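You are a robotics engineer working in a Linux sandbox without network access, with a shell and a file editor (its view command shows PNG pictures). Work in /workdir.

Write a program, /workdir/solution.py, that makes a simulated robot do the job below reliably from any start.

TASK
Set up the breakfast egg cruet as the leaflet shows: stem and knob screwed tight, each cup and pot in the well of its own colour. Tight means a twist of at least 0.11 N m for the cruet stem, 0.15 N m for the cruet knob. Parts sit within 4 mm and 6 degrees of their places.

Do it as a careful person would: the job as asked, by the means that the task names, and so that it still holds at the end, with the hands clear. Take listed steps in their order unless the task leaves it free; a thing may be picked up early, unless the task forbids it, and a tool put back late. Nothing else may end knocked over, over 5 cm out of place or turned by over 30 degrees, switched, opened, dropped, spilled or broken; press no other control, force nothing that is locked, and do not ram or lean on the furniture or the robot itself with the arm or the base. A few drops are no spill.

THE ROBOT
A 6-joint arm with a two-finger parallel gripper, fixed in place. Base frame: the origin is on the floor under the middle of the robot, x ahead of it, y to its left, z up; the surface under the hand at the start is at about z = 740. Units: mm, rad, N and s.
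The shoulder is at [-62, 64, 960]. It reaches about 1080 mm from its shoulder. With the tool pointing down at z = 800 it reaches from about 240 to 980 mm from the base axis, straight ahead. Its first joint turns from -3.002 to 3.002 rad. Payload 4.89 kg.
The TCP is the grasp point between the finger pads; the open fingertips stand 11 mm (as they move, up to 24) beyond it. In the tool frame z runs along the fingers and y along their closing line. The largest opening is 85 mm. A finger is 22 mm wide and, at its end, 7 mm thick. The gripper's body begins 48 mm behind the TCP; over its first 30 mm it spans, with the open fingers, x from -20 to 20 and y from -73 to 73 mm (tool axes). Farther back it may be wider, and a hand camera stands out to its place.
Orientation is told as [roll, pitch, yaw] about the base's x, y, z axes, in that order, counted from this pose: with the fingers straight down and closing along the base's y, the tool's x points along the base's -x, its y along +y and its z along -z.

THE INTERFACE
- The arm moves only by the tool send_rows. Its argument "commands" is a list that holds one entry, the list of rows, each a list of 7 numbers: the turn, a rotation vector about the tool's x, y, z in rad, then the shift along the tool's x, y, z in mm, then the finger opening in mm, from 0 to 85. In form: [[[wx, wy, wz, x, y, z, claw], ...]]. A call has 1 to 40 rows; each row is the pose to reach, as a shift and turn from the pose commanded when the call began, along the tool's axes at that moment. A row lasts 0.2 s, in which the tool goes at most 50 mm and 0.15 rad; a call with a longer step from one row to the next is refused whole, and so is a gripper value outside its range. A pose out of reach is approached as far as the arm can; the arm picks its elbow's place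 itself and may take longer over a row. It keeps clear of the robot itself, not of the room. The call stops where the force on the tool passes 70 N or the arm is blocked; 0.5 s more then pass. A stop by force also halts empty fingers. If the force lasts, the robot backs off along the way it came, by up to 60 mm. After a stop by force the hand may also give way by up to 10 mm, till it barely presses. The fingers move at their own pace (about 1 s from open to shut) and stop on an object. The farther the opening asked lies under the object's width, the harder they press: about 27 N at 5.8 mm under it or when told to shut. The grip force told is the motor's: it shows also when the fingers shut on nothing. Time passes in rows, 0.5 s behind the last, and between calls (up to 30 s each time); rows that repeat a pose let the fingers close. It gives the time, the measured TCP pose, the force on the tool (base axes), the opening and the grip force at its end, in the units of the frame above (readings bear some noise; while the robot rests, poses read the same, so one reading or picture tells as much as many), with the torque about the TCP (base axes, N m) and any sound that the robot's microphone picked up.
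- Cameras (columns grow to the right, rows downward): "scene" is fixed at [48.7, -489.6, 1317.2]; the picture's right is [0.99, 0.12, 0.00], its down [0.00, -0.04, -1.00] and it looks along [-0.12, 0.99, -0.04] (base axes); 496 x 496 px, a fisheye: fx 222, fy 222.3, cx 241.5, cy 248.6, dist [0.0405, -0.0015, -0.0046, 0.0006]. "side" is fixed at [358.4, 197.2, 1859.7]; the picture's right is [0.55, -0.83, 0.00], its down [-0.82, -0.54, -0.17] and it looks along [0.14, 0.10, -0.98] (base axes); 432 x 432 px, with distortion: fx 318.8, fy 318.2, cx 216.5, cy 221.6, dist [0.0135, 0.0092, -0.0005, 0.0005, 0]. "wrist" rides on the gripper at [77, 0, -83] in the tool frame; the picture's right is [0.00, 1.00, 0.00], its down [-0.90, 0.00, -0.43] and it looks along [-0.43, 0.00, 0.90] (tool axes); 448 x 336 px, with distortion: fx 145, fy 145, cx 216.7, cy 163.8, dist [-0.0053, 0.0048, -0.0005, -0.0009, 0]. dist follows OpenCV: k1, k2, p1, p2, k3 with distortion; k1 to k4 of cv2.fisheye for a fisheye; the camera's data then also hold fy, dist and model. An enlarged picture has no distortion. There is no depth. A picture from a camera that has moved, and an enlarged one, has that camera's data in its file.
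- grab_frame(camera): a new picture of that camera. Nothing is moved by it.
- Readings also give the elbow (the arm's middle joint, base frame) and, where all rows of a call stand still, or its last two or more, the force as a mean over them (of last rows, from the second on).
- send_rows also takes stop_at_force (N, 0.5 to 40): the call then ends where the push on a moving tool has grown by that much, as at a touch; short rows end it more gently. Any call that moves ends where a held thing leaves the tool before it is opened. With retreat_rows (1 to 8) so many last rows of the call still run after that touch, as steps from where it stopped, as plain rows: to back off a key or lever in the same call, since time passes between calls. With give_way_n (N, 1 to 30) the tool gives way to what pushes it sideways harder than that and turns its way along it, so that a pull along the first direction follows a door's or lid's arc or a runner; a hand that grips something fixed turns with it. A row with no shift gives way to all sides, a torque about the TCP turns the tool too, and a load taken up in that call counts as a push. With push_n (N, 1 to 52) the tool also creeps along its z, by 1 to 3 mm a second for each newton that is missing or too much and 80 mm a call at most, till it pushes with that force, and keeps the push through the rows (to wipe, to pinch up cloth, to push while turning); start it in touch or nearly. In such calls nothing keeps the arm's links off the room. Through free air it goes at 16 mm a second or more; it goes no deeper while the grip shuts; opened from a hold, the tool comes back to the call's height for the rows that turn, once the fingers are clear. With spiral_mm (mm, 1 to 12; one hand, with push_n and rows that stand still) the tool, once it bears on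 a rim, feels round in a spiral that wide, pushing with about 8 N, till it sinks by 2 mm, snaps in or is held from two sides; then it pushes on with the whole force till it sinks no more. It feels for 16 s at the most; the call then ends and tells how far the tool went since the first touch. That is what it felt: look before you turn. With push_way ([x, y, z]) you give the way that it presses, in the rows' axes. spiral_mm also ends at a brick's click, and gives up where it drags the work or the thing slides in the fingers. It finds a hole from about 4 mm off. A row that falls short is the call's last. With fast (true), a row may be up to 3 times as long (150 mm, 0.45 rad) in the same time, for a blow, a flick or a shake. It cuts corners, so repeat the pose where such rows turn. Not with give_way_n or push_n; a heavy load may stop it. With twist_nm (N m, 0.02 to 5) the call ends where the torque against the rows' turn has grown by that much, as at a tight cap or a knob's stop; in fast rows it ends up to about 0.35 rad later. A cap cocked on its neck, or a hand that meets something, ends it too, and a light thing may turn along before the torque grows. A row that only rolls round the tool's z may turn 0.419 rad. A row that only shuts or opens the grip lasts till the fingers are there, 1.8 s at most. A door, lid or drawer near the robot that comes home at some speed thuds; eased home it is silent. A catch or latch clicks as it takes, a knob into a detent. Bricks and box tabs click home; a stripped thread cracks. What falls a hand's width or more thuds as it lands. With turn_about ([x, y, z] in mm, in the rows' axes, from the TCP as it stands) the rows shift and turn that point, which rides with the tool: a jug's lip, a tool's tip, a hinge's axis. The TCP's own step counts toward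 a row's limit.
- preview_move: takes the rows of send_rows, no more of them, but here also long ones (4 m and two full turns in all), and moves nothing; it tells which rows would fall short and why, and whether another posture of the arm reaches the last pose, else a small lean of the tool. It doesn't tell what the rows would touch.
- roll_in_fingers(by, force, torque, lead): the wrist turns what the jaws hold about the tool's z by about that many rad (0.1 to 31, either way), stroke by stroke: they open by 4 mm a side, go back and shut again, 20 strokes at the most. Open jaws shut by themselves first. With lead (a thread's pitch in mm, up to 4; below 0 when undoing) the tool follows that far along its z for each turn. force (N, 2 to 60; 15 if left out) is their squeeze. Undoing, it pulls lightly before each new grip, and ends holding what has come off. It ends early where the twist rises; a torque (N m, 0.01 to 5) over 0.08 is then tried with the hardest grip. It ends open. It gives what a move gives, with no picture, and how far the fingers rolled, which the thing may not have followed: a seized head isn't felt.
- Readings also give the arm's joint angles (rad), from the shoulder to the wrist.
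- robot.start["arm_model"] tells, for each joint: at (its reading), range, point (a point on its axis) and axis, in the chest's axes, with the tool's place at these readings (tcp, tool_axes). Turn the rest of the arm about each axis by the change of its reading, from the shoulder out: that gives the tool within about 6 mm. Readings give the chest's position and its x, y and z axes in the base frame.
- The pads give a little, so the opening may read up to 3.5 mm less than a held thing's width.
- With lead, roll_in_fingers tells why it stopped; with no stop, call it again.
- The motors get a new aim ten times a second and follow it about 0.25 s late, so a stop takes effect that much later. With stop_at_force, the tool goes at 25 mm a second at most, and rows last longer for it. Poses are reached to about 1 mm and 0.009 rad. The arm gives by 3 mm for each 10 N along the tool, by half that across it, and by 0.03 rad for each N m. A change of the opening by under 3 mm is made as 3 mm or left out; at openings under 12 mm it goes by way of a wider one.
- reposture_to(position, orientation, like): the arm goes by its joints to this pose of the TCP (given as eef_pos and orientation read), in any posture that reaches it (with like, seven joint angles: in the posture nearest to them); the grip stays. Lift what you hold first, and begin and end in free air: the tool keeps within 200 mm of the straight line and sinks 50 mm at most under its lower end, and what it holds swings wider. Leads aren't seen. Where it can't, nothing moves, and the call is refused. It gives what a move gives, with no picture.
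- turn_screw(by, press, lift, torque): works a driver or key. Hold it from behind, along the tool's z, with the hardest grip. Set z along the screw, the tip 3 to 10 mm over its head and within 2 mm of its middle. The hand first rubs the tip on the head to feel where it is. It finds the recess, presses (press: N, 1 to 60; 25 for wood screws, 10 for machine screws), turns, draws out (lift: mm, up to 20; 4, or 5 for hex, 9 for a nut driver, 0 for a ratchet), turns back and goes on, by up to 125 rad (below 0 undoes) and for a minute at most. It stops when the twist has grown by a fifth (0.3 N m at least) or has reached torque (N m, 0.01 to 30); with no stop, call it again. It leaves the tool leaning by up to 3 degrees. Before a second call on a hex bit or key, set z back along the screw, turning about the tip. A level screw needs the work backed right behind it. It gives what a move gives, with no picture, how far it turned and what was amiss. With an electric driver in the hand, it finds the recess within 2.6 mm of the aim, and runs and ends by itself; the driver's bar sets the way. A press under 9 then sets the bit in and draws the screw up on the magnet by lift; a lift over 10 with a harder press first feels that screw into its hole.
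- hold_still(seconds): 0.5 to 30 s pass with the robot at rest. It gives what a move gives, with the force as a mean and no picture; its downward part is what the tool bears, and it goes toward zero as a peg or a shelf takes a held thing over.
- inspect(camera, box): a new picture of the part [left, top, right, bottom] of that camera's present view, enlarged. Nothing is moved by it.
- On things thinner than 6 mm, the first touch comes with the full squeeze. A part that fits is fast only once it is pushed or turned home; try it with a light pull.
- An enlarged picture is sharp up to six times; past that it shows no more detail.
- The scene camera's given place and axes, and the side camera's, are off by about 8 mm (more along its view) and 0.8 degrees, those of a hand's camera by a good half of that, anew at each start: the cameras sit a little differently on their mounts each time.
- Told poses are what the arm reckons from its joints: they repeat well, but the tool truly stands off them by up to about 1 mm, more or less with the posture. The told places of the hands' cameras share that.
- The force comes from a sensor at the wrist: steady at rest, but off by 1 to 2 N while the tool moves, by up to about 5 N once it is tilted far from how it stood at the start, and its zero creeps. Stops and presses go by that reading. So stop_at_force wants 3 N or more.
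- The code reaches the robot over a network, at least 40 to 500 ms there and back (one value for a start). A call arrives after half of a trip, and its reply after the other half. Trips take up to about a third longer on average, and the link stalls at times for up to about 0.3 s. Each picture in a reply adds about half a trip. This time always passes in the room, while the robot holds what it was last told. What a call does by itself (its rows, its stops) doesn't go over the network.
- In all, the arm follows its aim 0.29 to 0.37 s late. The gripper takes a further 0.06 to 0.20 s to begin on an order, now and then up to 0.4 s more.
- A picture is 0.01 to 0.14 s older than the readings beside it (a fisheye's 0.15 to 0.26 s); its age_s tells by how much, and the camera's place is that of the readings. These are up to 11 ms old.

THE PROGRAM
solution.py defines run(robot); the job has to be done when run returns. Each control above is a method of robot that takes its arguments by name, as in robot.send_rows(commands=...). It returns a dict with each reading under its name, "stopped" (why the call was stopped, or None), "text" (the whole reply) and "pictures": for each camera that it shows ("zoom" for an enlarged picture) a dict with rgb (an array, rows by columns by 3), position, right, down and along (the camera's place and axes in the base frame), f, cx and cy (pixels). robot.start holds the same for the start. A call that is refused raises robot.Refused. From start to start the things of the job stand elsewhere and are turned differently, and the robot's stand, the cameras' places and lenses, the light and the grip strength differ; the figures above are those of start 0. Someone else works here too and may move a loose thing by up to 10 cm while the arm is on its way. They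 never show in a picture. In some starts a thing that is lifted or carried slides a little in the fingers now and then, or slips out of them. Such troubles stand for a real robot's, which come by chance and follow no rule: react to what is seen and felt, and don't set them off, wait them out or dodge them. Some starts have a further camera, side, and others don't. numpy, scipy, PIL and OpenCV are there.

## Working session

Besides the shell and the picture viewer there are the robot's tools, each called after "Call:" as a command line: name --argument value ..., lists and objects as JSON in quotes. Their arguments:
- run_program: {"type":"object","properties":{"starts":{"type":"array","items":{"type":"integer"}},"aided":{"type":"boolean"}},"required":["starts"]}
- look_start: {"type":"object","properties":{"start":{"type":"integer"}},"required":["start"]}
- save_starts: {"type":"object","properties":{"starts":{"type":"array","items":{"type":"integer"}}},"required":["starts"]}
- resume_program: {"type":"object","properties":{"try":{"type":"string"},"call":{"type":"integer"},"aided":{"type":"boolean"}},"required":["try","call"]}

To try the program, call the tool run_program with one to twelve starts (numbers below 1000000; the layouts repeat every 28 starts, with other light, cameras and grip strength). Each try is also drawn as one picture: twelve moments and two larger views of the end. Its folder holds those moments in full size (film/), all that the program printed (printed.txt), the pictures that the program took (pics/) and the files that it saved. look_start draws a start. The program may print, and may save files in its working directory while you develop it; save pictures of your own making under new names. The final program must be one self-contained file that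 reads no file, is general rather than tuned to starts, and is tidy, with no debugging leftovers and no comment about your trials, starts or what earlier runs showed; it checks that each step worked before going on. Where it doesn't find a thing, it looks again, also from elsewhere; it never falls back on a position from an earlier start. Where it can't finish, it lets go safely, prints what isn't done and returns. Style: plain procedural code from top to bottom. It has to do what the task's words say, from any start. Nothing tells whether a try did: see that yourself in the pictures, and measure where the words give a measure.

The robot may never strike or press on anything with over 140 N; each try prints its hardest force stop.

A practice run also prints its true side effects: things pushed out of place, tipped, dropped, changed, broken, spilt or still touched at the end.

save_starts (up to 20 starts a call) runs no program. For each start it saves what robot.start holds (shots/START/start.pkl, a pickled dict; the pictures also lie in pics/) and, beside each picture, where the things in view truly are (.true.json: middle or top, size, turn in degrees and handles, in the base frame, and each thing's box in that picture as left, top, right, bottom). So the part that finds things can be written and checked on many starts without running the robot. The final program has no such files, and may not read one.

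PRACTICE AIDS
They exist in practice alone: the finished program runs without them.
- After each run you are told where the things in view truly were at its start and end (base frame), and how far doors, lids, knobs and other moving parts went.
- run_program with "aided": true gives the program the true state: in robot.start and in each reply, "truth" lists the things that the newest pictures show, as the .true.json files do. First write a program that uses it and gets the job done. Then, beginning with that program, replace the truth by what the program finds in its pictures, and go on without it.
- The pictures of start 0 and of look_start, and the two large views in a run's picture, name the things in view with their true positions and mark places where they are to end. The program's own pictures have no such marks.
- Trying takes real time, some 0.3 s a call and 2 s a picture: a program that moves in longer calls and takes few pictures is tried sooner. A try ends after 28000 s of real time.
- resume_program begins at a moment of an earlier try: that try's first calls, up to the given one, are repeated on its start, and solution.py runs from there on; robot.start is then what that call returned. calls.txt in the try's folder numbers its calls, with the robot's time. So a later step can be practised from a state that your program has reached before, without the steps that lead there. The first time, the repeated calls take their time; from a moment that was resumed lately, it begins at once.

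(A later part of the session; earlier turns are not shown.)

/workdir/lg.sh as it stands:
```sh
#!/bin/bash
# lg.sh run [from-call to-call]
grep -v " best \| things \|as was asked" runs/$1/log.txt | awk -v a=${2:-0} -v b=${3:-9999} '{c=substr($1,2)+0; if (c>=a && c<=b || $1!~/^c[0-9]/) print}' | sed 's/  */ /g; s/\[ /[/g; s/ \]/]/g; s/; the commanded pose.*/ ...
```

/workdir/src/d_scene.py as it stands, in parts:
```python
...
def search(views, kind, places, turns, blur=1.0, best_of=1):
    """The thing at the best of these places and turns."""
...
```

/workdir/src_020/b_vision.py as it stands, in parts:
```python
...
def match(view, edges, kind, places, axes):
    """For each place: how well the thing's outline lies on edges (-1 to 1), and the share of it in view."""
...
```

```bash
cd /workdir && ./lg.sh 020_start69 398 700 | grep -v "close2\|close3\|board \|confirm\|taken" | cut -c1-200 | head -60; echo; ./lg.sh 020_start77 350 520 | grep -v "close2\|close3\|board \|confirm\|taken" | cut -c1-200 | head -50
```

```text
c398 t1110 !! send_rows stopped in row 9: the held thing left the tool
c399 t1111 LOST white pot 0.00 [601.9 181.3 875.3 0.04 0] 
c407 t1130 close white pot <pot [544.4 200.6 756.1] yaw -53.1 s 0.26> 93.32 #64 | [3.6 11.4 15.6] tilt 0 yaw 86.0
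c414 t1152 wide white pot [602.17 181.37 740] (0.83, array([651., 281., 754])) (0.74, array([650., 275., 754])) (0.66, array([650., 275., 754])) #67 | [0.9 -0.2 1.8] tilt 90 yaw 173.0
c422 t1181 close white pot <pot [647.5 251.1 754.7] yaw 173.2 s 0.83> 89.19 #68 | [0.9 0.2 0.8] tilt 90 yaw 173.0
c430 t1198 closed white pot 31.90 [0.25 -0.02 -0.22 0 0.01] [-0.8 -0.5 0] False 
c434 t1208 hold white pot 31.90 0.38 [0 0 0] 0.35 [0 0.1 -0.9] #72 | [0.8 0.5 0.1] tilt 1 yaw -77.0
c438 t1217 lowered white pot -0.12 [0.72 0.06 -0.12 0 0] [0.3 -2.5 -0.1] 31.90 
c449 t1239 close white pot <pot [635.1 298.6 739.7] yaw 90.0 s 0.90> 0.09 #73 | [0.8 0.4 0.3] tilt 0 yaw -77.0
c459 t1265 close white pot <pot [659.6 356.3 749.4] yaw 155.3 s 0.16> 89.69 #77 | [-23.2 7.5 20.4] tilt 0 yaw -73.0
c466 t1288 wide white pot [635.16 298.61 740] (0.86, array([649., 391., 769])) (0.16, array([674., 384., 764])) (0.14, array([787., 255., 749])) #80 | [0.2 -0.1 1.3] tilt 0 yaw -73.0
c474 t1314 close white pot <pot [648.6 390.5 739.9] yaw -69.5 s 0.88> 0.22 #81 | [0.3 0.6 0.1] tilt 0 yaw -73.0
c483 t1334 closed white pot 31.90 [-0.22 0.11 -0.24 0 0] [-0.1 -0.1 -0.2] False 
c488 t1342 hold white pot 31.90 0.92 [0 -0.2 0] 0.86 [0 -0.2 0.1] #86 | [-0.2 -0.4 1] tilt 0 yaw -103.0
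c493 t1352 lowered white pot -0.45 [-0.21 0.07 -0.45 0 0] [0.3 0 0.5] 31.90 
c497 t1356 seated white pot <pot [447.6 58.9 749.6] yaw 116.0 s 0.77> [-0.31 0.6 -0.39] 0.06 #88 | [0.4 0.1 0.4] tilt 0 yaw -103.0
c504 t1370 closed black pot 31.10 [-0.27 1.2 -0.09 0 0] [0.5 -0.9 0] False 
c507 t1375 !! send_rows heard: thud stopped in row 11: the held thing left the tool
c508 t1376 LOST black pot 0.00 [557.5 93.4 977.4 -0.06 0] 
c517 t1396 close black pot <pot [567.6 156.7 756.1] yaw 93.9 s 0.75> 91.68 #91 | [0.5 0.2 0.8] tilt 90 yaw 92.0
c527 t1417 closed black pot 31.90 [0.13 0.85 0.16 0 -0.01] [0.8 -1.9 -0.8] False 
c531 t1425 hold black pot 31.90 0.63 [0 -0.1 0] 0.67 [0 -0.1 -0.3] SLID #95 | [-1 0.1 0.1] tilt 2 yaw 61.0
c535 t1434 lowered black pot 0.07 [0.41 0.02 0.07 0 0] [0.1 2 1.5] 31.90 
c546 t1457 close black pot <pot [618.7 178.8 739.9] yaw -169.7 s 0.81> 0.51 #96 | [0.5 0.2 0.1] tilt 0 yaw 60.0
c555 t1478 closed black pot 31.90 [-0.53 0.39 0.32 0 0] [0.5 -0.2 0.2] False 
c560 t1486 hold black pot 31.90 0.75 [0 -0.2 0] 0.70 [0 -0.2 0] #101 | [-0.1 0.4 0] tilt 0 yaw 23.0
c563 t1493 lowered black pot -0.42 [0.2 -0.13 -0.42 0 0] [0.2 -0.8 0] 31.90 
c567 t1498 seated black pot <pot [549.6 -150 749.3] yaw 115.9 s 0.86> [0.19 0.49 -0.73] 0.07 #103 | [0.4 0.1 0.7] tilt 0 yaw 23.0
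c575 t1514 closed egg 40.00 [-0.44 -0.44 0.23 0 0] [-0.1 -0.8 0.7] False 
c580 t1525 hold egg 38.90 0.42 [0 -0.1 0] 0.53 [0 0.1 -0.7] SLID #106 | [-0.8 0.6 -0.3] tilt 2 yaw -81.0
c581 t1525 support blue cup <cup [568.7 -76.8 749.9] yaw 115.9 s 0.61> [-0.44 -0.23 -0.12] #107 | [0.3 0.8 0.1] tilt 0 yaw -180.0
c585 t1534 lowered egg 5.07 [-0.53 -0.28 5.07 0 0] [0.4 -0.5 0.6] 38.90 
c590 t1540 seated egg <egg [569.8 -76 778.6] yaw 116.0 s 0.67> [1.13 0.76 2.21] 3.66 #108 | [-1.4 -0.3 -2.2] tilt 0 yaw -82.0
c601 t1565 reviewed egg <egg [568.1 -77.5 775] yaw 115.9 s 0.93> [-0.56 -0.72 -1.37] 1.02 #109 | [0.2 -0.1 1.3] tilt 0 yaw -82.0
c611 t1584 closed egg 41.20 [-0.7 0.3 0.13 0 0] [0 -0.7 0.2] False 
c616 t1593 hold egg 41.20 0.68 [0 -0.1 0] 0.51 [0 0 -0.6] #112 | [0.5 -0.6 -0.4] tilt 0 yaw 124.0
c617 t1593 support green cup <cup [518.2 28 749.9] yaw 115.9 s 0.59> [-0.31 0.17 -0.14] #113 | [-0.2 -1 0.1] tilt 0 yaw -36.0
c619 t1600 lowered egg 4.01 [0.03 -0.09 4.01 0 0] [0 -0.7 0.8] 41.20 
c624 t1605 seated egg <egg [518.8 26.8 774.6] yaw 115.9 s 0.85> [0.63 -1.24 -1.76] 0.94 #114 | [0.4 0.6 1.7] tilt 0 yaw 125.0
c634 t1626 closed egg 39.50 [0.11 -0.97 0.59 0 0] [0.4 0.3 0.2] False 
c639 t1637 hold egg 38.40 0.48 [0 0 0] 0.44 [0 0 0.1] #117 | [1.1 0.1 -0.4] tilt 1 yaw -113.0
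c640 t1637 support yellow cup <cup [478.8 -120.7 750] yaw 115.9 s 0.54> [-0.38 -0.58 -0.05] #118 | [1.2 0.7 0] tilt 0 yaw 161.0
c644 t1646 lowered egg 3.66 [-0.12 0.26 3.66 0 0] [0.5 -0.6 0.3] 38.40 
c649 t1652 seated egg <egg [480.1 -121.1 775] yaw 115.9 s 0.53> [1.31 -0.36 -1.49] 2.04 #119 | [-0.3 0.5 1.4] tilt 0 yaw -112.0
c657 t1668 reviewed egg <egg [478.9 -120.5 775.3] yaw 115.9 s 0.71> [0.18 0.2 -1.11] 0.53 #120 | [0.2 0.7 1] tilt 0 yaw -112.0
c667 t1688 closed egg 38.90 [0.2 -0.17 0.36 0 0] [0.3 -0.5 0] False 
c667 t1688 BAD GRIP egg 38.90 None 
c677 t1709 close egg <egg [396.3 -456 738.9] yaw -169.8 s 0.80> 4.44 #122 | [-0.2 -0.3 1.5] tilt 0 yaw 80.0
c684 t1731 wide egg [394 -456.45 740] (0.64, array([395., -456., 768])) (0.6, array([402., -457., 764])) (0.6, array([401., -459., 763])) #125 | [-1 -0.8 0.4] tilt 0 yaw 80.0
c692 t1758 wide egg [498.83 -326.14 740] (0.49, array([573., -290., 761])) (0.43, array([661., -296., 763])) (0.38, array([581., -290., 755])) #126 | [-93.6 169.9 42.6] tilt 0 yaw -112.0
c700 t1788 close egg <egg [568.9 -309.4 758.5] yaw 135.8 s 0.47> 94.45 #127 | [-109.2 169.6 47.7] tilt 0 yaw -112.0

c351 t952 close black pot <pot [340.1 543.9 754.7] yaw -102.0 s 0.62> 90.23 #68 | [6.2 -1.2 1.4] tilt 90 yaw -102.0
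c360 t973 closed black pot 31.20 [-0.26 0.18 -0.01 0 0] [0.2 0.7 0.1] False 
c362 t977 !! send_rows stopped in row 5: the held thing left the tool
c363 t979 LOST black pot 0.00 [299 554.1 839.5 -0.12 0.6] 
c371 t1000 close black pot <pot [285 601 753.7] yaw 77.0 s 0.71> 88.86 #72 | [-0.2 -0.2 1.7] tilt 90 yaw -103.0
c381 t1027 closed black pot 31.70 [-0.76 0.15 -0.04 0 -0.01] [0.8 0.1 -1.5] False 
c385 t1036 hold black pot 31.70 0.24 [0 0.2 0] 0.31 [0 0.3 1.2] SLID #76 | [-0.2 1.3 2.8] tilt 1 yaw 97.0
c389 t1046 lowered black pot -2.57 [0.01 0.05 -2.57 0 0] [1.6 0 0.8] 31.70 
c399 t1069 close black pot <pot [326.2 587.5 740.1] yaw -69.5 s 0.84> 0.44 #77 | [-0.1 -0.3 -0.1] tilt 0 yaw 98.0
c408 t1092 closed black pot 31.20 [-0.18 0.58 0.45 0 0] [1 0.4 -0.7] False 
c411 t1097 !! send_rows stopped in row 7: the held thing left the tool
c412 t1099 LOST black pot 0.00 [427 550.6 876.7 0.74 0] 
c420 t1118 close black pot <pot [373.3 580.3 755.5] yaw -114.3 s 0.37> 89.08 #82 | [9.1 -4.7 14] tilt 0 yaw 84.0
c427 t1142 wide black pot [426.82 550.7 740] (0.76, array([354., 588., 769])) (0.26, array([367., 596., 749])) (0.13, array([379., 592., 764])) #85 | [1 -0.1 1.1] tilt 0 yaw 84.0
c435 t1171 close black pot <pot [355.2 588 739.8] yaw -10.3 s 0.85> 0.33 #86 | [0 0.1 0.2] tilt 0 yaw 84.0
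c444 t1194 closed black pot 31.90 [-0.54 0.35 -0.37 0 0] [0.2 0.4 -0.8] False 
c449 t1202 hold black pot 31.90 0.80 [0 0.3 0] 0.77 [0 0.3 -0.2] #91 | [0.3 -1 0.8] tilt 0 yaw 54.0
c454 t1213 lowered black pot -0.33 [0.01 -0.12 -0.33 0 0] [0.2 0.2 -0.1] 31.90 
c458 t1218 seated black pot <pot [658.3 371.4 749.3] yaw 48.2 s 0.85> [0.12 -0.29 -0.67] 0.11 #93 | [0.6 -0.4 0.7] tilt 0 yaw 54.0
c467 t1238 closed egg 41.60 [-0.39 -0.37 -0.13 0 0] [1.1 0.2 0] False 
c472 t1251 hold egg 41.60 0.79 [0 0.1 0] 0.82 [0 0.2 0.3] SLID #96 | [0.4 0.4 -0.3] tilt 0 yaw 94.0
c473 t1251 support blue cup <cup [581.9 361.1 750] yaw 48.2 s 0.50> [-0.35 -0.64 -0.01] #97 | [0.1 0.9 0] tilt 0 yaw -62.0
c477 t1261 lowered egg 4.02 [0.27 -0.2 4.02 0 0.01] [0.5 0.1 0.8] 41.10 
c482 t1268 seated egg <egg [581.7 361.8 776.7] yaw 48.2 s 0.88> [-0.21 0.66 0.19] 0.20 #98 | [0.3 0.3 -0.4] tilt 0 yaw 92.0
c490 t1287 closed egg 42.00 [-0.66 -0.04 0.79 0 0] [0.6 0.8 2.5] False 
c495 t1299 hold egg 42.00 0.93 [0 0.1 0] 0.89 [0 0.1 0.6] #101 | [0.4 0.4 -0.3] tilt 0 yaw 82.0
c496 t1299 support green cup <cup [504.4 275.7 749.8] yaw 48.2 s 0.61> [-0.57 0.46 -0.2] #102 | [0.6 0.3 0.2] tilt 0 yaw -82.0
c498 t1307 lowered egg 3.71 [0.19 -0.26 3.71 0 0] [0.5 0.4 0.3] 42.00 
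c503 t1314 seated egg <egg [504.2 275.9 776.6] yaw 48.2 s 0.86> [-0.16 0.12 0.33] 0.07 #103 | [0.8 0.2 -0.3] tilt 0 yaw 83.0
c512 t1332 closed egg 42.00 [-0.04 0.28 0.45 0 0] [0.5 -0.1 -0.2] False 
c516 t1340 hold egg 42.00 0.66 [0 0.1 0] 0.76 [0 0 -0.8] SLID #106 | [1.7 -0.3 -0.3] tilt 1 yaw 41.0
c517 t1340 support yellow cup <cup [655.2 296.2 749.9] yaw 48.2 s 0.45> [-1.55 1.04 -0.05] #107 | [0.8 -0.2 0.1] tilt 0 yaw 51.0
```

```bash
cd /workdir && grep -c "LOST" runs/*/log.txt | grep -v ":0" | tr '\n' ' '; echo; for r in runs/020_*; do echo $r $(grep -c INJECTED $r/log.txt) $(grep -c " LOST" $r/log.txt); done; sed -n '396,399p' runs/020_start69/full.txt | cut -c1-330;  sed -n '360,363p' runs/020_start77/full.txt | cut -c1-330; cat t23.py
```

```text
runs/014_start22/log.txt:1 runs/019_start68/log.txt:1 runs/019_start77/log.txt:1 runs/020_start60/log.txt:3 runs/020_start63/log.txt:4 runs/020_start65/log.txt:4 runs/020_start68/log.txt:3 runs/020_start69/log.txt:5 runs/020_start71/log.txt:4 runs/020_start72/log.txt:4 runs/020_start76/log.txt:4 runs/020_start77/log.txt:6 runs/020_start79/log.txt:4 runs/020_start80/log.txt:5 runs/022_start69/log.txt:1 
runs/020_start60 3 3
runs/020_start63 4 4
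runs/020_start65 4 4
runs/020_start68 3 3
runs/020_start69 3 5
runs/020_start71 4 4
runs/020_start72 4 4
runs/020_start75 0 0
runs/020_start76 4 4
runs/020_start77 4 6
runs/020_start79 4 4
runs/020_start80 4 5
396 inspect {'camera': 'wrist', 'box': [147, 152, 284, 255]} -> 3.22 times; it has an f, cx and cy of its own
397 send_rows {'commands': (6, [-0.0, 0.0, -0.0, 0.12, -0.05, -25.0, 0.0]), 'stop_at_force': 12.0} -> time_s: 1107.6 | eef_pos: [694.7, 308.9, 816.5] | orientation: [-0.002, 0.005, 0.263] | wrist_force: [0.1, -0.1, -1.3] | ft_torque: [0.0, -0.02, -0.03] | finger_gap: 31.6 | gripper_force: 42.3 | joint angles: [0.264, 0.702, 0.0,
398 send_rows {'commands': (20, [-0.0, 0.0, 0.52, 303.52, -178.02, -20.89, 0.0])} -> time_s: 1110.0 | eef_pos: [602.0, 181.3, 875.2] | orientation: [0.006, 0.002, 0.042] | wrist_force: [0.6, 0.2, -0.4] | ft_torque: [-0.04, 0.08, -0.01] | finger_gap: 0.0 | gripper_force: 34.4 | joint angles: [0.084, 0.353, 0.0, 1.881, 2.232, 1.56
399 send_rows {'commands': (2, [0.0, 0.0, 0.0, 0.0, 0.0, 0.0, 0.0])} -> time_s: 1111.1 | eef_pos: [601.9, 181.3, 875.3] | orientation: [0.006, 0.002, 0.042] | wrist_force: [1.1, -0.3, -0.8] | mean force: [0.88, -0.2, -0.59] | ft_torque: [0.04, 0.13, -0.01] | finger_gap: 0.0 | gripper_force: 33.7 | joint angles: [0.084, 0.353, 0.
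360 send_rows {'commands': (2, [0.0, 0.0, 0.0, 0.0, 0.0, 0.0, 0.0])} -> time_s: 973.2 | eef_pos: [299.0, 553.1, 768.8] | orientation: [0.002, -0.697, -0.215] | wrist_force: [0.2, 0.7, 0.1] | mean force: [-0.18, 0.52, 0.07] | ft_torque: [-0.02, -0.04, 0.09] | finger_gap: 31.2 | gripper_force: 29.2 | joint angles: [1.196, 0.719, 0
361 send_rows {'commands': (6, [0.0, -0.0, -0.0, -14.76, 0.04, -17.64, 0.0]), 'stop_at_force': 12.0} -> time_s: 975.4 | eef_pos: [298.8, 553.0, 791.6] | orientation: [-0.007, -0.7, -0.208] | wrist_force: [0.1, 0.2, 0.0] | ft_torque: [0.02, 0.05, 0.08] | finger_gap: 31.2 | gripper_force: 29.0 | joint angles: [1.196, 0.672, 0.0, 1
362 send_rows {'commands': (20, [0.12, 1.32, -1.43, -31.14, 15.01, -35.98, 0.0])} -> time_s: 977.2 | eef_pos: [299.1, 554.2, 839.5] | orientation: [0.002, -0.595, -0.126] | wrist_force: [-0.7, 0.2, 0.4] | ft_torque: [0.0, -0.07, 0.07] | finger_gap: 0.0 | gripper_force: 23.8 | joint angles: [1.157, 0.539, 0.0, 1.918, 2.651, 2.138
363 send_rows {'commands': (2, [0.0, 0.0, 0.0, 0.0, 0.0, 0.0, 0.0])} -> time_s: 978.6 | eef_pos: [299.0, 554.1, 839.5] | orientation: [0.002, -0.595, -0.124] | wrist_force: [-0.4, 0.4, 0.5] | mean force: [-0.53, 0.25, 0.45] | ft_torque: [-0.03, -0.04, 0.05] | finger_gap: 0.0 | gripper_force: 24.0 | joint angles: [1.157, 0.539, 0
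import sys,ast,numpy as np
def track(run,name,a,b):
    last=None
    for l in open(f'runs/{run}/truths.txt'):
        k=int(l.split(' ',1)[0])
        if a<=k<=b:
            t=[x[1:] for x in ast.literal_eval(l.split(' ',1)[1]) if x[0]==name]
            if t!=last: print('  ',k,t); last=t
if __name__=='__main__': track(sys.argv[1],sys.argv[2],int(sys.argv[3]),int(sys.argv[4]))
```

```bash
cd /workdir && cp -r src src_022 && cat score.py && python3 score.py 020 2>&1 | cut -c1-260 | head -60; grep -h "lowered egg" runs/01[89]*/log.txt runs/020*/log.txt | awk '{print $5}' | sort -n | tr '\n' ' '; echo; grep -h "seated egg" runs/01[89]*/log.txt runs/020*/log.txt | sed 's/.*tilt //' | awk '{print $1}' | sort -n | uniq -c | tr '\n' ';'
```

```text
"""end errors of aided runs: worst (mm, tilt, yaw) per kind"""
import ast,sys,numpy as np,glob
def wrap(a,p): return (a+p/2)%p-p/2
def score(T):
    b=[t for t in T if t[0]=='cruet base'][0]; a=np.radians(b[3]); R=np.array([[np.cos(a),-np.sin(a),0],[np.sin(a),np.cos(a),0],[0,0,1]])
    W=[(58,-50),(58,50),(-58,50),(-58,-50)]; H=[(34,0),(0,34),(-34,0),(0,-34)]
    P={'ring':[(0,0,103)],'cup':[(*w,18) for w in W],'egg':[(*w,49) for w in W],'pot':[(116,0,25),(-116,0,25)],'spoon':[(*h,89) for h in H]}
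    out={}
    for n,c,tilt,yaw in T:
        k=n.split()[-1]
        if k not in P: continue
        q=(np.array(c)-b[1])@R; p=min(P[k],key=lambda p:np.linalg.norm(q-p)); e=np.linalg.norm(q-p)
        y=wrap(yaw-b[3],90) if k=='ring' else wrap(yaw-b[3]-np.degrees(np.arctan2(p[1],p[0]))-90,360) if k=='spoon' else 0
        out.setdefault(k,[]).append((e,tilt or 0,y))
    bad=any(e>4 or t>6 or abs(y)>6 for v in out.values() for e,t,y in v)
    return ('BAD ' if bad else 'ok  ')+' | '.join('%s%d %.1f t%d'%(k,len(v),max(x[0] for x in v),max(x[1] for x in v))+(' y'+','.join('%d'%round(x[2]) for x in v) if k in('ring','spoon') else '') for k,v in out.items())
if __name__=='__main__':
  for run in sys.argv[1:]:
    for d in sorted(glob.glob(f'/workdir/runs/{run}*')):
        L=open(d+'/truths.txt').readlines()
        if L: print(d.split('/')[-1],score(ast.literal_eval(L[-1].split(' ',1)[1])))
020_start60 BAD ring1 1.0 t0 y1 | cup4 1.2 t0 | egg4 291.9 t0 | spoon4 169.7 t102 y0,-1,-2,-14 | pot2 75.8 t129
020_start63 BAD ring1 0.0 t0 y0 | cup4 1.7 t0 | egg4 1.7 t0 | spoon4 1.1 t0 y-180,0,-2,-3 | pot2 1.2 t0
020_start65 ok  ring1 1.0 t0 y-1 | cup4 0.8 t0 | egg4 1.5 t0 | spoon4 2.0 t0 y0,0,-3,-4 | pot2 1.1 t0
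020_start68 BAD ring1 1.4 t0 y2 | cup4 13.9 t91 | egg4 320.1 t5 | spoon4 172.0 t0 y1,0,-3,-170 | pot2 1.2 t0
020_start69 BAD ring1 1.4 t0 y1 | cup4 1.2 t0 | egg4 350.0 t0 | spoon4 2.6 t0 y1,0,-5,-2 | pot2 0.8 t0
020_start71 BAD ring1 1.0 t0 y-1 | cup4 379.6 t180 | egg4 193.9 t0 | spoon4 17.2 t17 y0,-16,-3,25 | pot2 1.4 t0
020_start72 ok  ring1 0.0 t0 y2 | cup4 1.2 t0 | egg4 0.4 t0 | spoon4 1.9 t0 y2,1,-4,-4 | pot2 0.7 t0
020_start75 BAD ring1 296.8 t0 y38 | cup4 442.9 t0 | egg4 455.6 t0 | spoon4 349.2 t0 y109,109,109,109 | pot2 351.8 t0
020_start76 ok  ring1 0.0 t0 y-2 | cup4 1.8 t0 | egg4 1.6 t0 | spoon4 2.4 t0 y-2,1,1,0 | pot2 0.6 t0
020_start77 BAD ring1 0.0 t0 y1 | cup4 1.7 t0 | egg4 1.7 t0 | spoon4 87.6 t87 y0,-119,28,0 | pot2 0.9 t0
020_start79 BAD ring1 0.0 t0 y1 | cup4 1.4 t0 | egg4 1.4 t0 | spoon4 264.6 t80 y1,1,-56,116 | pot2 1.0 t0
020_start80 BAD ring1 1.0 t0 y4 | cup4 66.7 t107 | egg4 401.7 t0 | spoon4 117.5 t87 y-1,1,-120,-1 | pot2 1.4 t0
-1.65 -0.19 -0.04 -0.04 0.25 1.89 2.01 2.35 2.68 2.68 2.75 2.95 3.03 3.16 3.20 3.34 3.42 3.50 3.60 3.66 3.67 3.70 3.71 3.71 3.79 3.83 3.84 3.92 4.01 4.02 4.03 4.11 4.12 4.16 4.20 4.37 4.51 4.57 4.59 4.60 4.61 4.63 4.64 4.70 4.70 4.73 4.74 4.85 4.92 5.02 5.07 5.17 6.33 
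     35 0;      1 1;      1 6;      1 25;
```

```bash
cd /workdir && cat mock.py; for k in stem ring knob cup pot egg spoon; do echo -n "$k: "; grep -h "lowered .*$k " runs/01[89]*/log.txt runs/020*/log.txt | sed "s/.*$k //" | awk '{printf "%d\n", $1+100.5}' | sort -n | uniq -c | awk '{printf "%d:%d ", $2-100, $1}'; echo; done
```

```text
"""kinematic mock: control flow and planning with perfect sight, with random drops"""
import dv,sys,traceback
from dv import *
G=dv.__dict__
LOG=[]
def note(*a,**k):
    if a[0]=='best' and a[1]<0: LOG.append('m%.0f/%.0f'%(a[1],np.degrees(a[2][4])))
    if a[0] in ('STUCK','STOPPED','BAD GRIP','LOST'): LOG.append(' '.join(str(x) for x in a[:3 if a[0]=='STUCK' else 2])[:70])
G['note']=note
class Robot:
    class Refused(Exception): pass
    def __init__(s,pose): s.p=pose[:3].copy(); s.R=tool_axes(pose); s.yaw=pose[3]; s.gap=85; s.held=None; s.rows=0
    def reply(s,stopped=None):
        yaw=s.yaw+wrap(bearing(s.R[:,1])-np.pi/2-s.yaw); s.yaw=yaw
        return {'eef_pos':s.p.copy(),'orientation':Rotation.from_matrix(s.R@np.diag([-1.,1,-1])).as_euler('xyz'),'joint angles':[yaw,0],'finger_gap':s.gap,'stopped':stopped,'wrist_force':[0,0,0]}
    def hold_still(s,seconds): return s.reply()
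    def roll_in_fingers(s,**k):
        t=s.held; s.held=None; s.gap=35; st=site_of(s.job,t.part); t.place,t.axes=st.place,st.axes; return s.reply('twist')
    def drop(s):
        t=s.held; s.held=None; s.gap=0; k=t.kind
        for _ in range(200):
            tilt=FALLEN[k]*(rng.random()<.75 or k=='spoon')*(k!='ring'); ax=turn(rng.uniform(0,7)*UP)@turn([0,tilt,0])@turn(np.pi/2*UP)
            c=np.r_[t.place[:2]+rng.normal(0,45+_,2),TABLE]; q=thing_at(k,c+foot_height(k,tilt)*UP,ax)
            pts=np.array([on(q,0,0,h) for h in np.linspace(0,116 if k=='spoon' else PROFILES[k][-1][1],6)]); r=max(PROFILES[k])[0]
            oth=[o.true if hasattr(o,'true') else o for o in s.job.things if o is not t.part]
            if room_at(pts,oth).min()>r+1: break
            b=np.abs((pts-s.job.base.place)@s.job.base.axes)
            if b[:,0].max()<125 and b[:,1].max()<70 and room_at(pts,[o for o in oth if o.kind!='base']).min()>r+1: q.place[2]+=DECK; break
        t.place,t.axes=q.place,q.axes; LOG.append('[drop %s t%.0f r%.0f z%.0f room %.0f]'%(k,np.degrees(tilt),span(c,SHOULDER),q.place[2],room_at(pts,[o for o in oth if o.kind!='base' or q.place[2]<TABLE+foot_height(k,tilt)+1]).min()-r))
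    def send_rows(s,commands,stop_at_force=None,twist_nm=None):
        if twist_nm: return s.reply('the torque grew')
        p0,R0=s.p.copy(),s.R.copy(); assert len(commands[0])<=40
        for row in commands[0]:
            s.rows+=1
            p,R=p0+R0@row[3:6],R0@turn(np.array(row[:3]))
            assert np.linalg.norm(p-s.p)<=50 and Rotation.from_matrix(s.R.T@R).magnitude()<=.15,('step',np.linalg.norm(p-s.p),Rotation.from_matrix(s.R.T@R).magnitude())
            assert 0<=row[6]<=85
            t=s.held
            if t and stop_at_force:
                foot=p+R@t.rel[0]; st=site_of(s.job,t.part); floor=TABLE+foot_height(t.kind,tilt_of(t))
                if span(foot,st.place)<5 and t.kind!='spoon':
                    floor=st.place[2]+t.part.rest
                    if t.kind in THREADED and t.place[2]<floor-.5 and p[2]>s.p[2]: return s.reply('force')
                if foot[2]<floor and p[2]<s.p[2]: return s.reply('force')
            s.p,s.R=p,R; s.reply()
            if t:
                t.place,t.axes=p+R@t.rel[0],R@t.rel[1]
                if row[6]>1:
                    s.held=None; st=site_of(s.job,t.part)
                    if span(t.place,st.place)<5: t.place,t.axes=st.place,st.axes
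                    elif t.kind=='spoon' and tilt_of(t)<.2: t.place=on(s.job.rack,*t.part.home)
                    elif tilt_of(t)<.2: t.place[2]=TABLE; t.axes=upright(t.axes)
                elif not stop_at_force and not t.dropped and t.place[2]>800 and rng.random()<P: t.dropped=True; s.drop(); return s.reply('left')
            if not s.held:
                s.gap=row[6]
                if row[6]==0:
                    pad=p+R[:,2]*18
                    for q in s.job.parts:
                        t=q.true
                        if not q.fixed and np.linalg.norm(on(t,0,0,GRIPS[q.grip][0])-pad)<14: s.held=t; s.gap=GRIPS[q.grip][1]; t.rel=((t.place-p)@R,R.T@t.axes)
                        elif q.fixed and q.kind in THREADED and np.linalg.norm(on(t,0,0,GRIPS[q.grip][0])-pad)<14: s.gap=GRIPS[q.grip][1]
        return s.reply()
def same(thing,score=.9): r=Record(**vars(thing)); r.score=score; return r
def confirm_(job,part):
    if np.linalg.norm(part.true.place-part.place)>9: part.lost=True; return False
    return True
G.update(look=lambda *a:None,refine=lambda v,t,*a,**k:same(t),search=lambda v,k,p,t,*a:thing_at(k,p[len(p)//2],t[len(t)//2]),confirm=confirm_,
  likely_poses=lambda job,v,part,c,r:[same(thing_at(part.kind,part.true.place,part.true.axes),.9 if span(middle_of(part.true),c)<r else .1)],
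  shows_seated=lambda job,part,v:in_seat(job,part,part.true))
P=float(sys.argv[1])
for seed in map(int,sys.argv[2:]):
    s=seed%28; rng=np.random.default_rng(seed); LOG.clear(); t0=time.time()
    things=[Record(**{**t,'lost':False}) for t in pickle.load(open(f'v/things{s}.pkl','rb'))]
    base,leaf,rack,tray=things[:4]
    if rack.axes[:,1]@(rack.place-SHOULDER)<0: rack.axes=turn(np.pi*UP)@rack.axes
    robot=Robot(np.r_[base.place[:2]*.8,1150,bearing(base.place),0]); robot.start={**robot.reply(),'pictures':{'wrist':0}}
    G['lens_of']=lambda *a:Record(eye=np.array([77,0,-83.]),axes=LEVEL,f=145,centre=np.array([216,163]))
    def survey_(job):
        robot.job=job; job.base,job.leaflet,job.rack=base,leaf,rack; job.things=things[:4]+job.parts; pool=things[4:]
        job.wells=dict(zip(('red','yellow','green','blue','white','black'),CUP_WELLS+POT_WELLS))
        for p in job.parts[:-4]:
            t=[t for t in pool if t.kind==p.kind and t.colour==p.colour][0]; pool.remove(t); p.place,p.lost=np.r_[t.place[:2],TABLE],False
        for p,h in zip(job.parts[-4:],RACK_HOLES): p.home,p.axes=(*h,14),rack.axes; rack_spoon(job,p)
        for p in job.parts: p.true=thing_at(p.kind,p.place,p.axes); p.true.part=p; p.true.dropped=False
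        job.footprints=np.float32([t.place[:2] for t in job.things])
    G['survey']=survey_
    try: run(robot)
    except Exception: traceback.print_exc()
    print(seed,' '.join(l for l in LOG if not l.startswith('LOST')),'tries',[p.tries for p in robot.job.parts],'rows',robot.rows,'%.0fs'%(time.time()-t0),flush=True)
stem: 0:1 2:1 3:1 4:7 5:2 8:1 9:1 10:2 
ring: -1:8 0:3 
knob: -1:2 0:2 1:2 5:1 6:3 7:5 8:2 9:9 10:6 11:1 26:1 
cup: -3:1 -1:13 0:29 1:3 8:1 76:1 77:1 
pot: -3:1 -1:9 0:17 1:2 
egg: -2:1 0:4 2:3 3:9 4:19 5:16 6:1 
spoon: -2:1 7:3 8:28 9:3 11:1 15:1 23:1 38:6 52:1 68:1 70:2 135:1 
```

```bash
cd /workdir && cat > t25.py <<'E'
import sys,ast,re,glob,numpy as np
for d in sorted(glob.glob('runs/%s_*'%sys.argv[1])):
    T={int(l.split(' ',1)[0]):l for l in open(d+'/truths.txt')}
    L=open(d+'/log.txt').readlines()
    for i,l in enumerate(L):
        m=re.match(r'c(\d+) t(\d+) LOST (.*?) ([\d.]+) \[(.*)\]',l)
        if not m: continue
        c=int(m[1]); inj=[x for x in L[max(0,i-3):i] if 'INJECTED' in x]
        name=m[3]; p=np.array(m[5].split(),float)
        nxt=[k for k in sorted(T) if k>c]
        prev=ast.literal_eval(T[[k for k in sorted(T) if k<c][-1]].split(' ',1)[1])
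        base=[t for t in prev if t[0]=='cruet base']
        pos=None
        for k in nxt[:6]:
            now=[t for t in ast.literal_eval(T[k].split(' ',1)[1]) if t[0].endswith(name.split()[-1]) and (name in t[0] or ' ' not in name) or name.split()[-1]=='pot' and t[0].endswith('pot')]
            if now: pos=min(now,key=lambda t:np.linalg.norm(np.array(t[1][:2])-p[:2])+ (300 if any(np.linalg.norm(np.array(t[1])-q[1])<3 for q in prev if q[0]==t[0]) else 0))
        end=[x for x in L[i:] if re.search(r' (seated|STUCK|rolled) '+name,x)]
        print(d[-2:],c,name,inj[0].split()[3] if inj else 'NATURAL','gap',m[4],'at',p[:3].round(),'->',pos[1:] if pos else None,'|',re.sub(r'<.*','',end[0]).strip()[:70] if end else None)
E
python3 t25.py 020
```

```text
60 91 ring travel gap 0.00 at [732. 278. 972.] -> ([778.0, 276.0, 750.0], 0, 70.0) | c124 t346 seated ring
60 397 white pot travel gap 0.00 at [538. 307. 977.] -> ([560.0, 280.0, 804.0], 114, 131.0) | c561 t1483 STUCK white pot it was not found
60 1228 spoon travel gap 0.00 at [ 478.  255. 1005.] -> ([523.0, 249.0, 844.0], 0, 35.0) | c1256 t3480 STUCK spoon the arm does not get where it should
63 90 ring travel gap 0.00 at [846. 276. 972.] -> ([847.0, 276.0, 750.0], 0, -35.0) | c122 t375 seated ring
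63 327 black pot travel gap 0.00 at [339. 304. 876.] -> ([421.0, 334.0, 756.0], 90, 81.0) | c406 t1142 seated black pot
63 470 egg travel gap 0.00 at [441.  90. 894.] -> ([495.0, 47.0, 765.0], 51, 160.0) | c708 t2117 STUCK egg it was not found
63 925 spoon travel gap 0.00 at [ 348.  429. 1036.] -> ([366.0, 392.0, 746.0], 87, -146.0) | c1013 t2848 seated spoon
65 126 ring lift gap 0.00 at [817. 364. 831.] -> ([817.0, 362.0, 750.0], 0, -65.0) | c159 t432 seated ring
65 277 blue cup lift gap 0.00 at [542. 496. 853.] -> None | c326 t972 seated blue cup
65 389 egg travel gap 0.00 at [504. 345. 923.] -> ([622.0, 387.0, 768.0], 0, 34.0) | c464 t1296 seated egg
65 481 egg travel gap 0.00 at [404. 406. 880.] -> ([402.0, 403.0, 804.0], 0, -34.0) | c511 t1402 seated egg
68 56 stem travel gap 0.00 at [719.   6. 914.] -> None | c89 t263 rolled stem [563.8  312.1  847.8   -2.22   0.02] [-0.8 -0.6  
68 234 yellow cup travel gap 0.00 at [626. 334. 974.] -> None | c243 t775 STUCK yellow cup the hand has no room there
68 562 spoon travel gap 0.00 at [ 467.  410. 1005.] -> ([458.0, 403.0, 746.0], 87, 154.0) | c653 t1594 STUCK spoon the hand has no room there
69 114 knob travel gap 0.00 at [435. -49. 941.] -> None | c269 t765 rolled knob [499.6  -45.7  902.6   -2.97   0.01] [ 0.3  0.  
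69 299 red cup lower gap 0.00 at [429. -18. 874.] -> None | None
69 352 green cup lower gap 0.00 at [519.  28. 874.] -> None | None
69 399 white pot NATURAL gap 0.00 at [602. 181. 875.] -> ([524.0, 194.0, 770.0], 0, 86.0) | c497 t1356 seated white pot
69 508 black pot NATURAL gap 0.00 at [558.  93. 977.] -> ([598.0, 159.0, 756.0], 90, 92.0) | c567 t1498 seated black pot
71 168 red cup travel gap 0.00 at [441. 310. 836.] -> None | None
71 218 green cup travel gap 0.00 at [507. 385. 908.] -> None | c350 t1165 STUCK green cup it was not found
71 656 blue cup travel gap 0.00 at [285. 505. 934.] -> None | c798 t2651 STUCK blue cup it was not found
71 1354 spoon travel gap 0.00 at [ 493.  282. 1004.] -> ([494.0, 284.0, 844.0], 0, -17.0) | None
72 183 yellow cup lift gap 0.00 at [333. 526. 849.] -> None | c213 t675 seated yellow cup
72 231 green cup travel gap 0.00 at [627. 315. 836.] -> None | None
72 326 egg travel gap 0.00 at [661. 237. 893.] -> ([727.0, 262.0, 768.0], 0, 54.0) | c373 t1018 seated egg
72 508 spoon travel gap 0.00 at [ 398.  236. 1004.] -> ([388.0, 228.0, 746.0], 87, -7.0) | c572 t1452 seated spoon
76 288 blue cup travel gap 0.00 at [575. 475. 932.] -> None | c362 t1011 seated blue cup
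76 403 black pot travel gap 0.00 at [591. 437. 877.] -> ([536.0, 531.0, 756.0], 90, 24.0) | c532 t1381 seated black pot
76 548 egg travel gap 0.00 at [469. 111. 923.] -> ([468.0, 119.0, 761.0], 103, 10.0) | c639 t1604 seated egg
76 724 spoon travel gap 0.00 at [ 405.  522. 1033.] -> ([390.0, 479.0, 746.0], 87, 5.0) | c773 t1895 seated spoon
77 119 knob travel gap 0.00 at [746. 232. 970.] -> None | c198 t630 STUCK knob the hand has no room there
77 343 black pot travel gap 0.00 at [355. 544. 906.] -> ([317.0, 549.0, 756.0], 90, -102.0) | c458 t1218 seated black pot
77 363 black pot NATURAL gap 0.00 at [299. 554. 840.] -> ([314.0, 594.0, 756.0], 90, -103.0) | c458 t1218 seated black pot
77 412 black pot NATURAL gap 0.00 at [427. 551. 877.] -> ([355.0, 588.0, 770.0], 0, 84.0) | c458 t1218 seated black pot
77 588 spoon travel gap 0.00 at [ 555.  307. 1005.] -> ([562.0, 282.0, 764.0], 87, -161.0) | c596 t1532 STUCK spoon the hand has no room there
77 656 spoon travel gap 0.00 at [ 557.  259. 1004.] -> ([562.0, 282.0, 764.0], 87, -161.0) | c874 t2383 STUCK spoon the hand has no room there
79 122 knob travel gap 0.00 at [688. 417. 856.] -> None | c246 t666 rolled knob [470.4  324.7  903.8   -2.31  -0.01] [-0.7 -0.1 
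79 295 yellow cup lift gap 0.00 at [306. 759. 840.] -> None | c325 t893 seated yellow cup
79 720 spoon lower gap 0.00 at [ 456.  294. 1040.] -> ([457.0, 294.0, 844.0], 0, -81.0) | c823 t1892 STUCK spoon the hand has no room there
79 742 spoon travel gap 0.00 at [ 507.  328. 1066.] -> ([483.0, 356.0, 844.0], 0, 156.0) | c823 t1892 STUCK spoon the hand has no room there
80 158 red cup travel gap 0.00 at [462. 190. 972.] -> None | c308 t1121 STUCK red cup it was not found
80 670 green cup travel gap 0.00 at [380. 694. 873.] -> None | c717 t2429 seated green cup
80 733 blue cup travel gap 0.00 at [443. 298. 932.] -> None | c843 t2787 seated blue cup
80 852 white pot NATURAL gap 20.70 at [377. 694. 822.] -> ([376.0, 692.0, 770.0], 0, 52.0) | c884 t2876 seated white pot
80 993 spoon travel gap 0.00 at [ 401.  567. 1034.] -> ([396.0, 532.0, 746.0], 87, -12.0) | c1042 t3223 seated spoon
```

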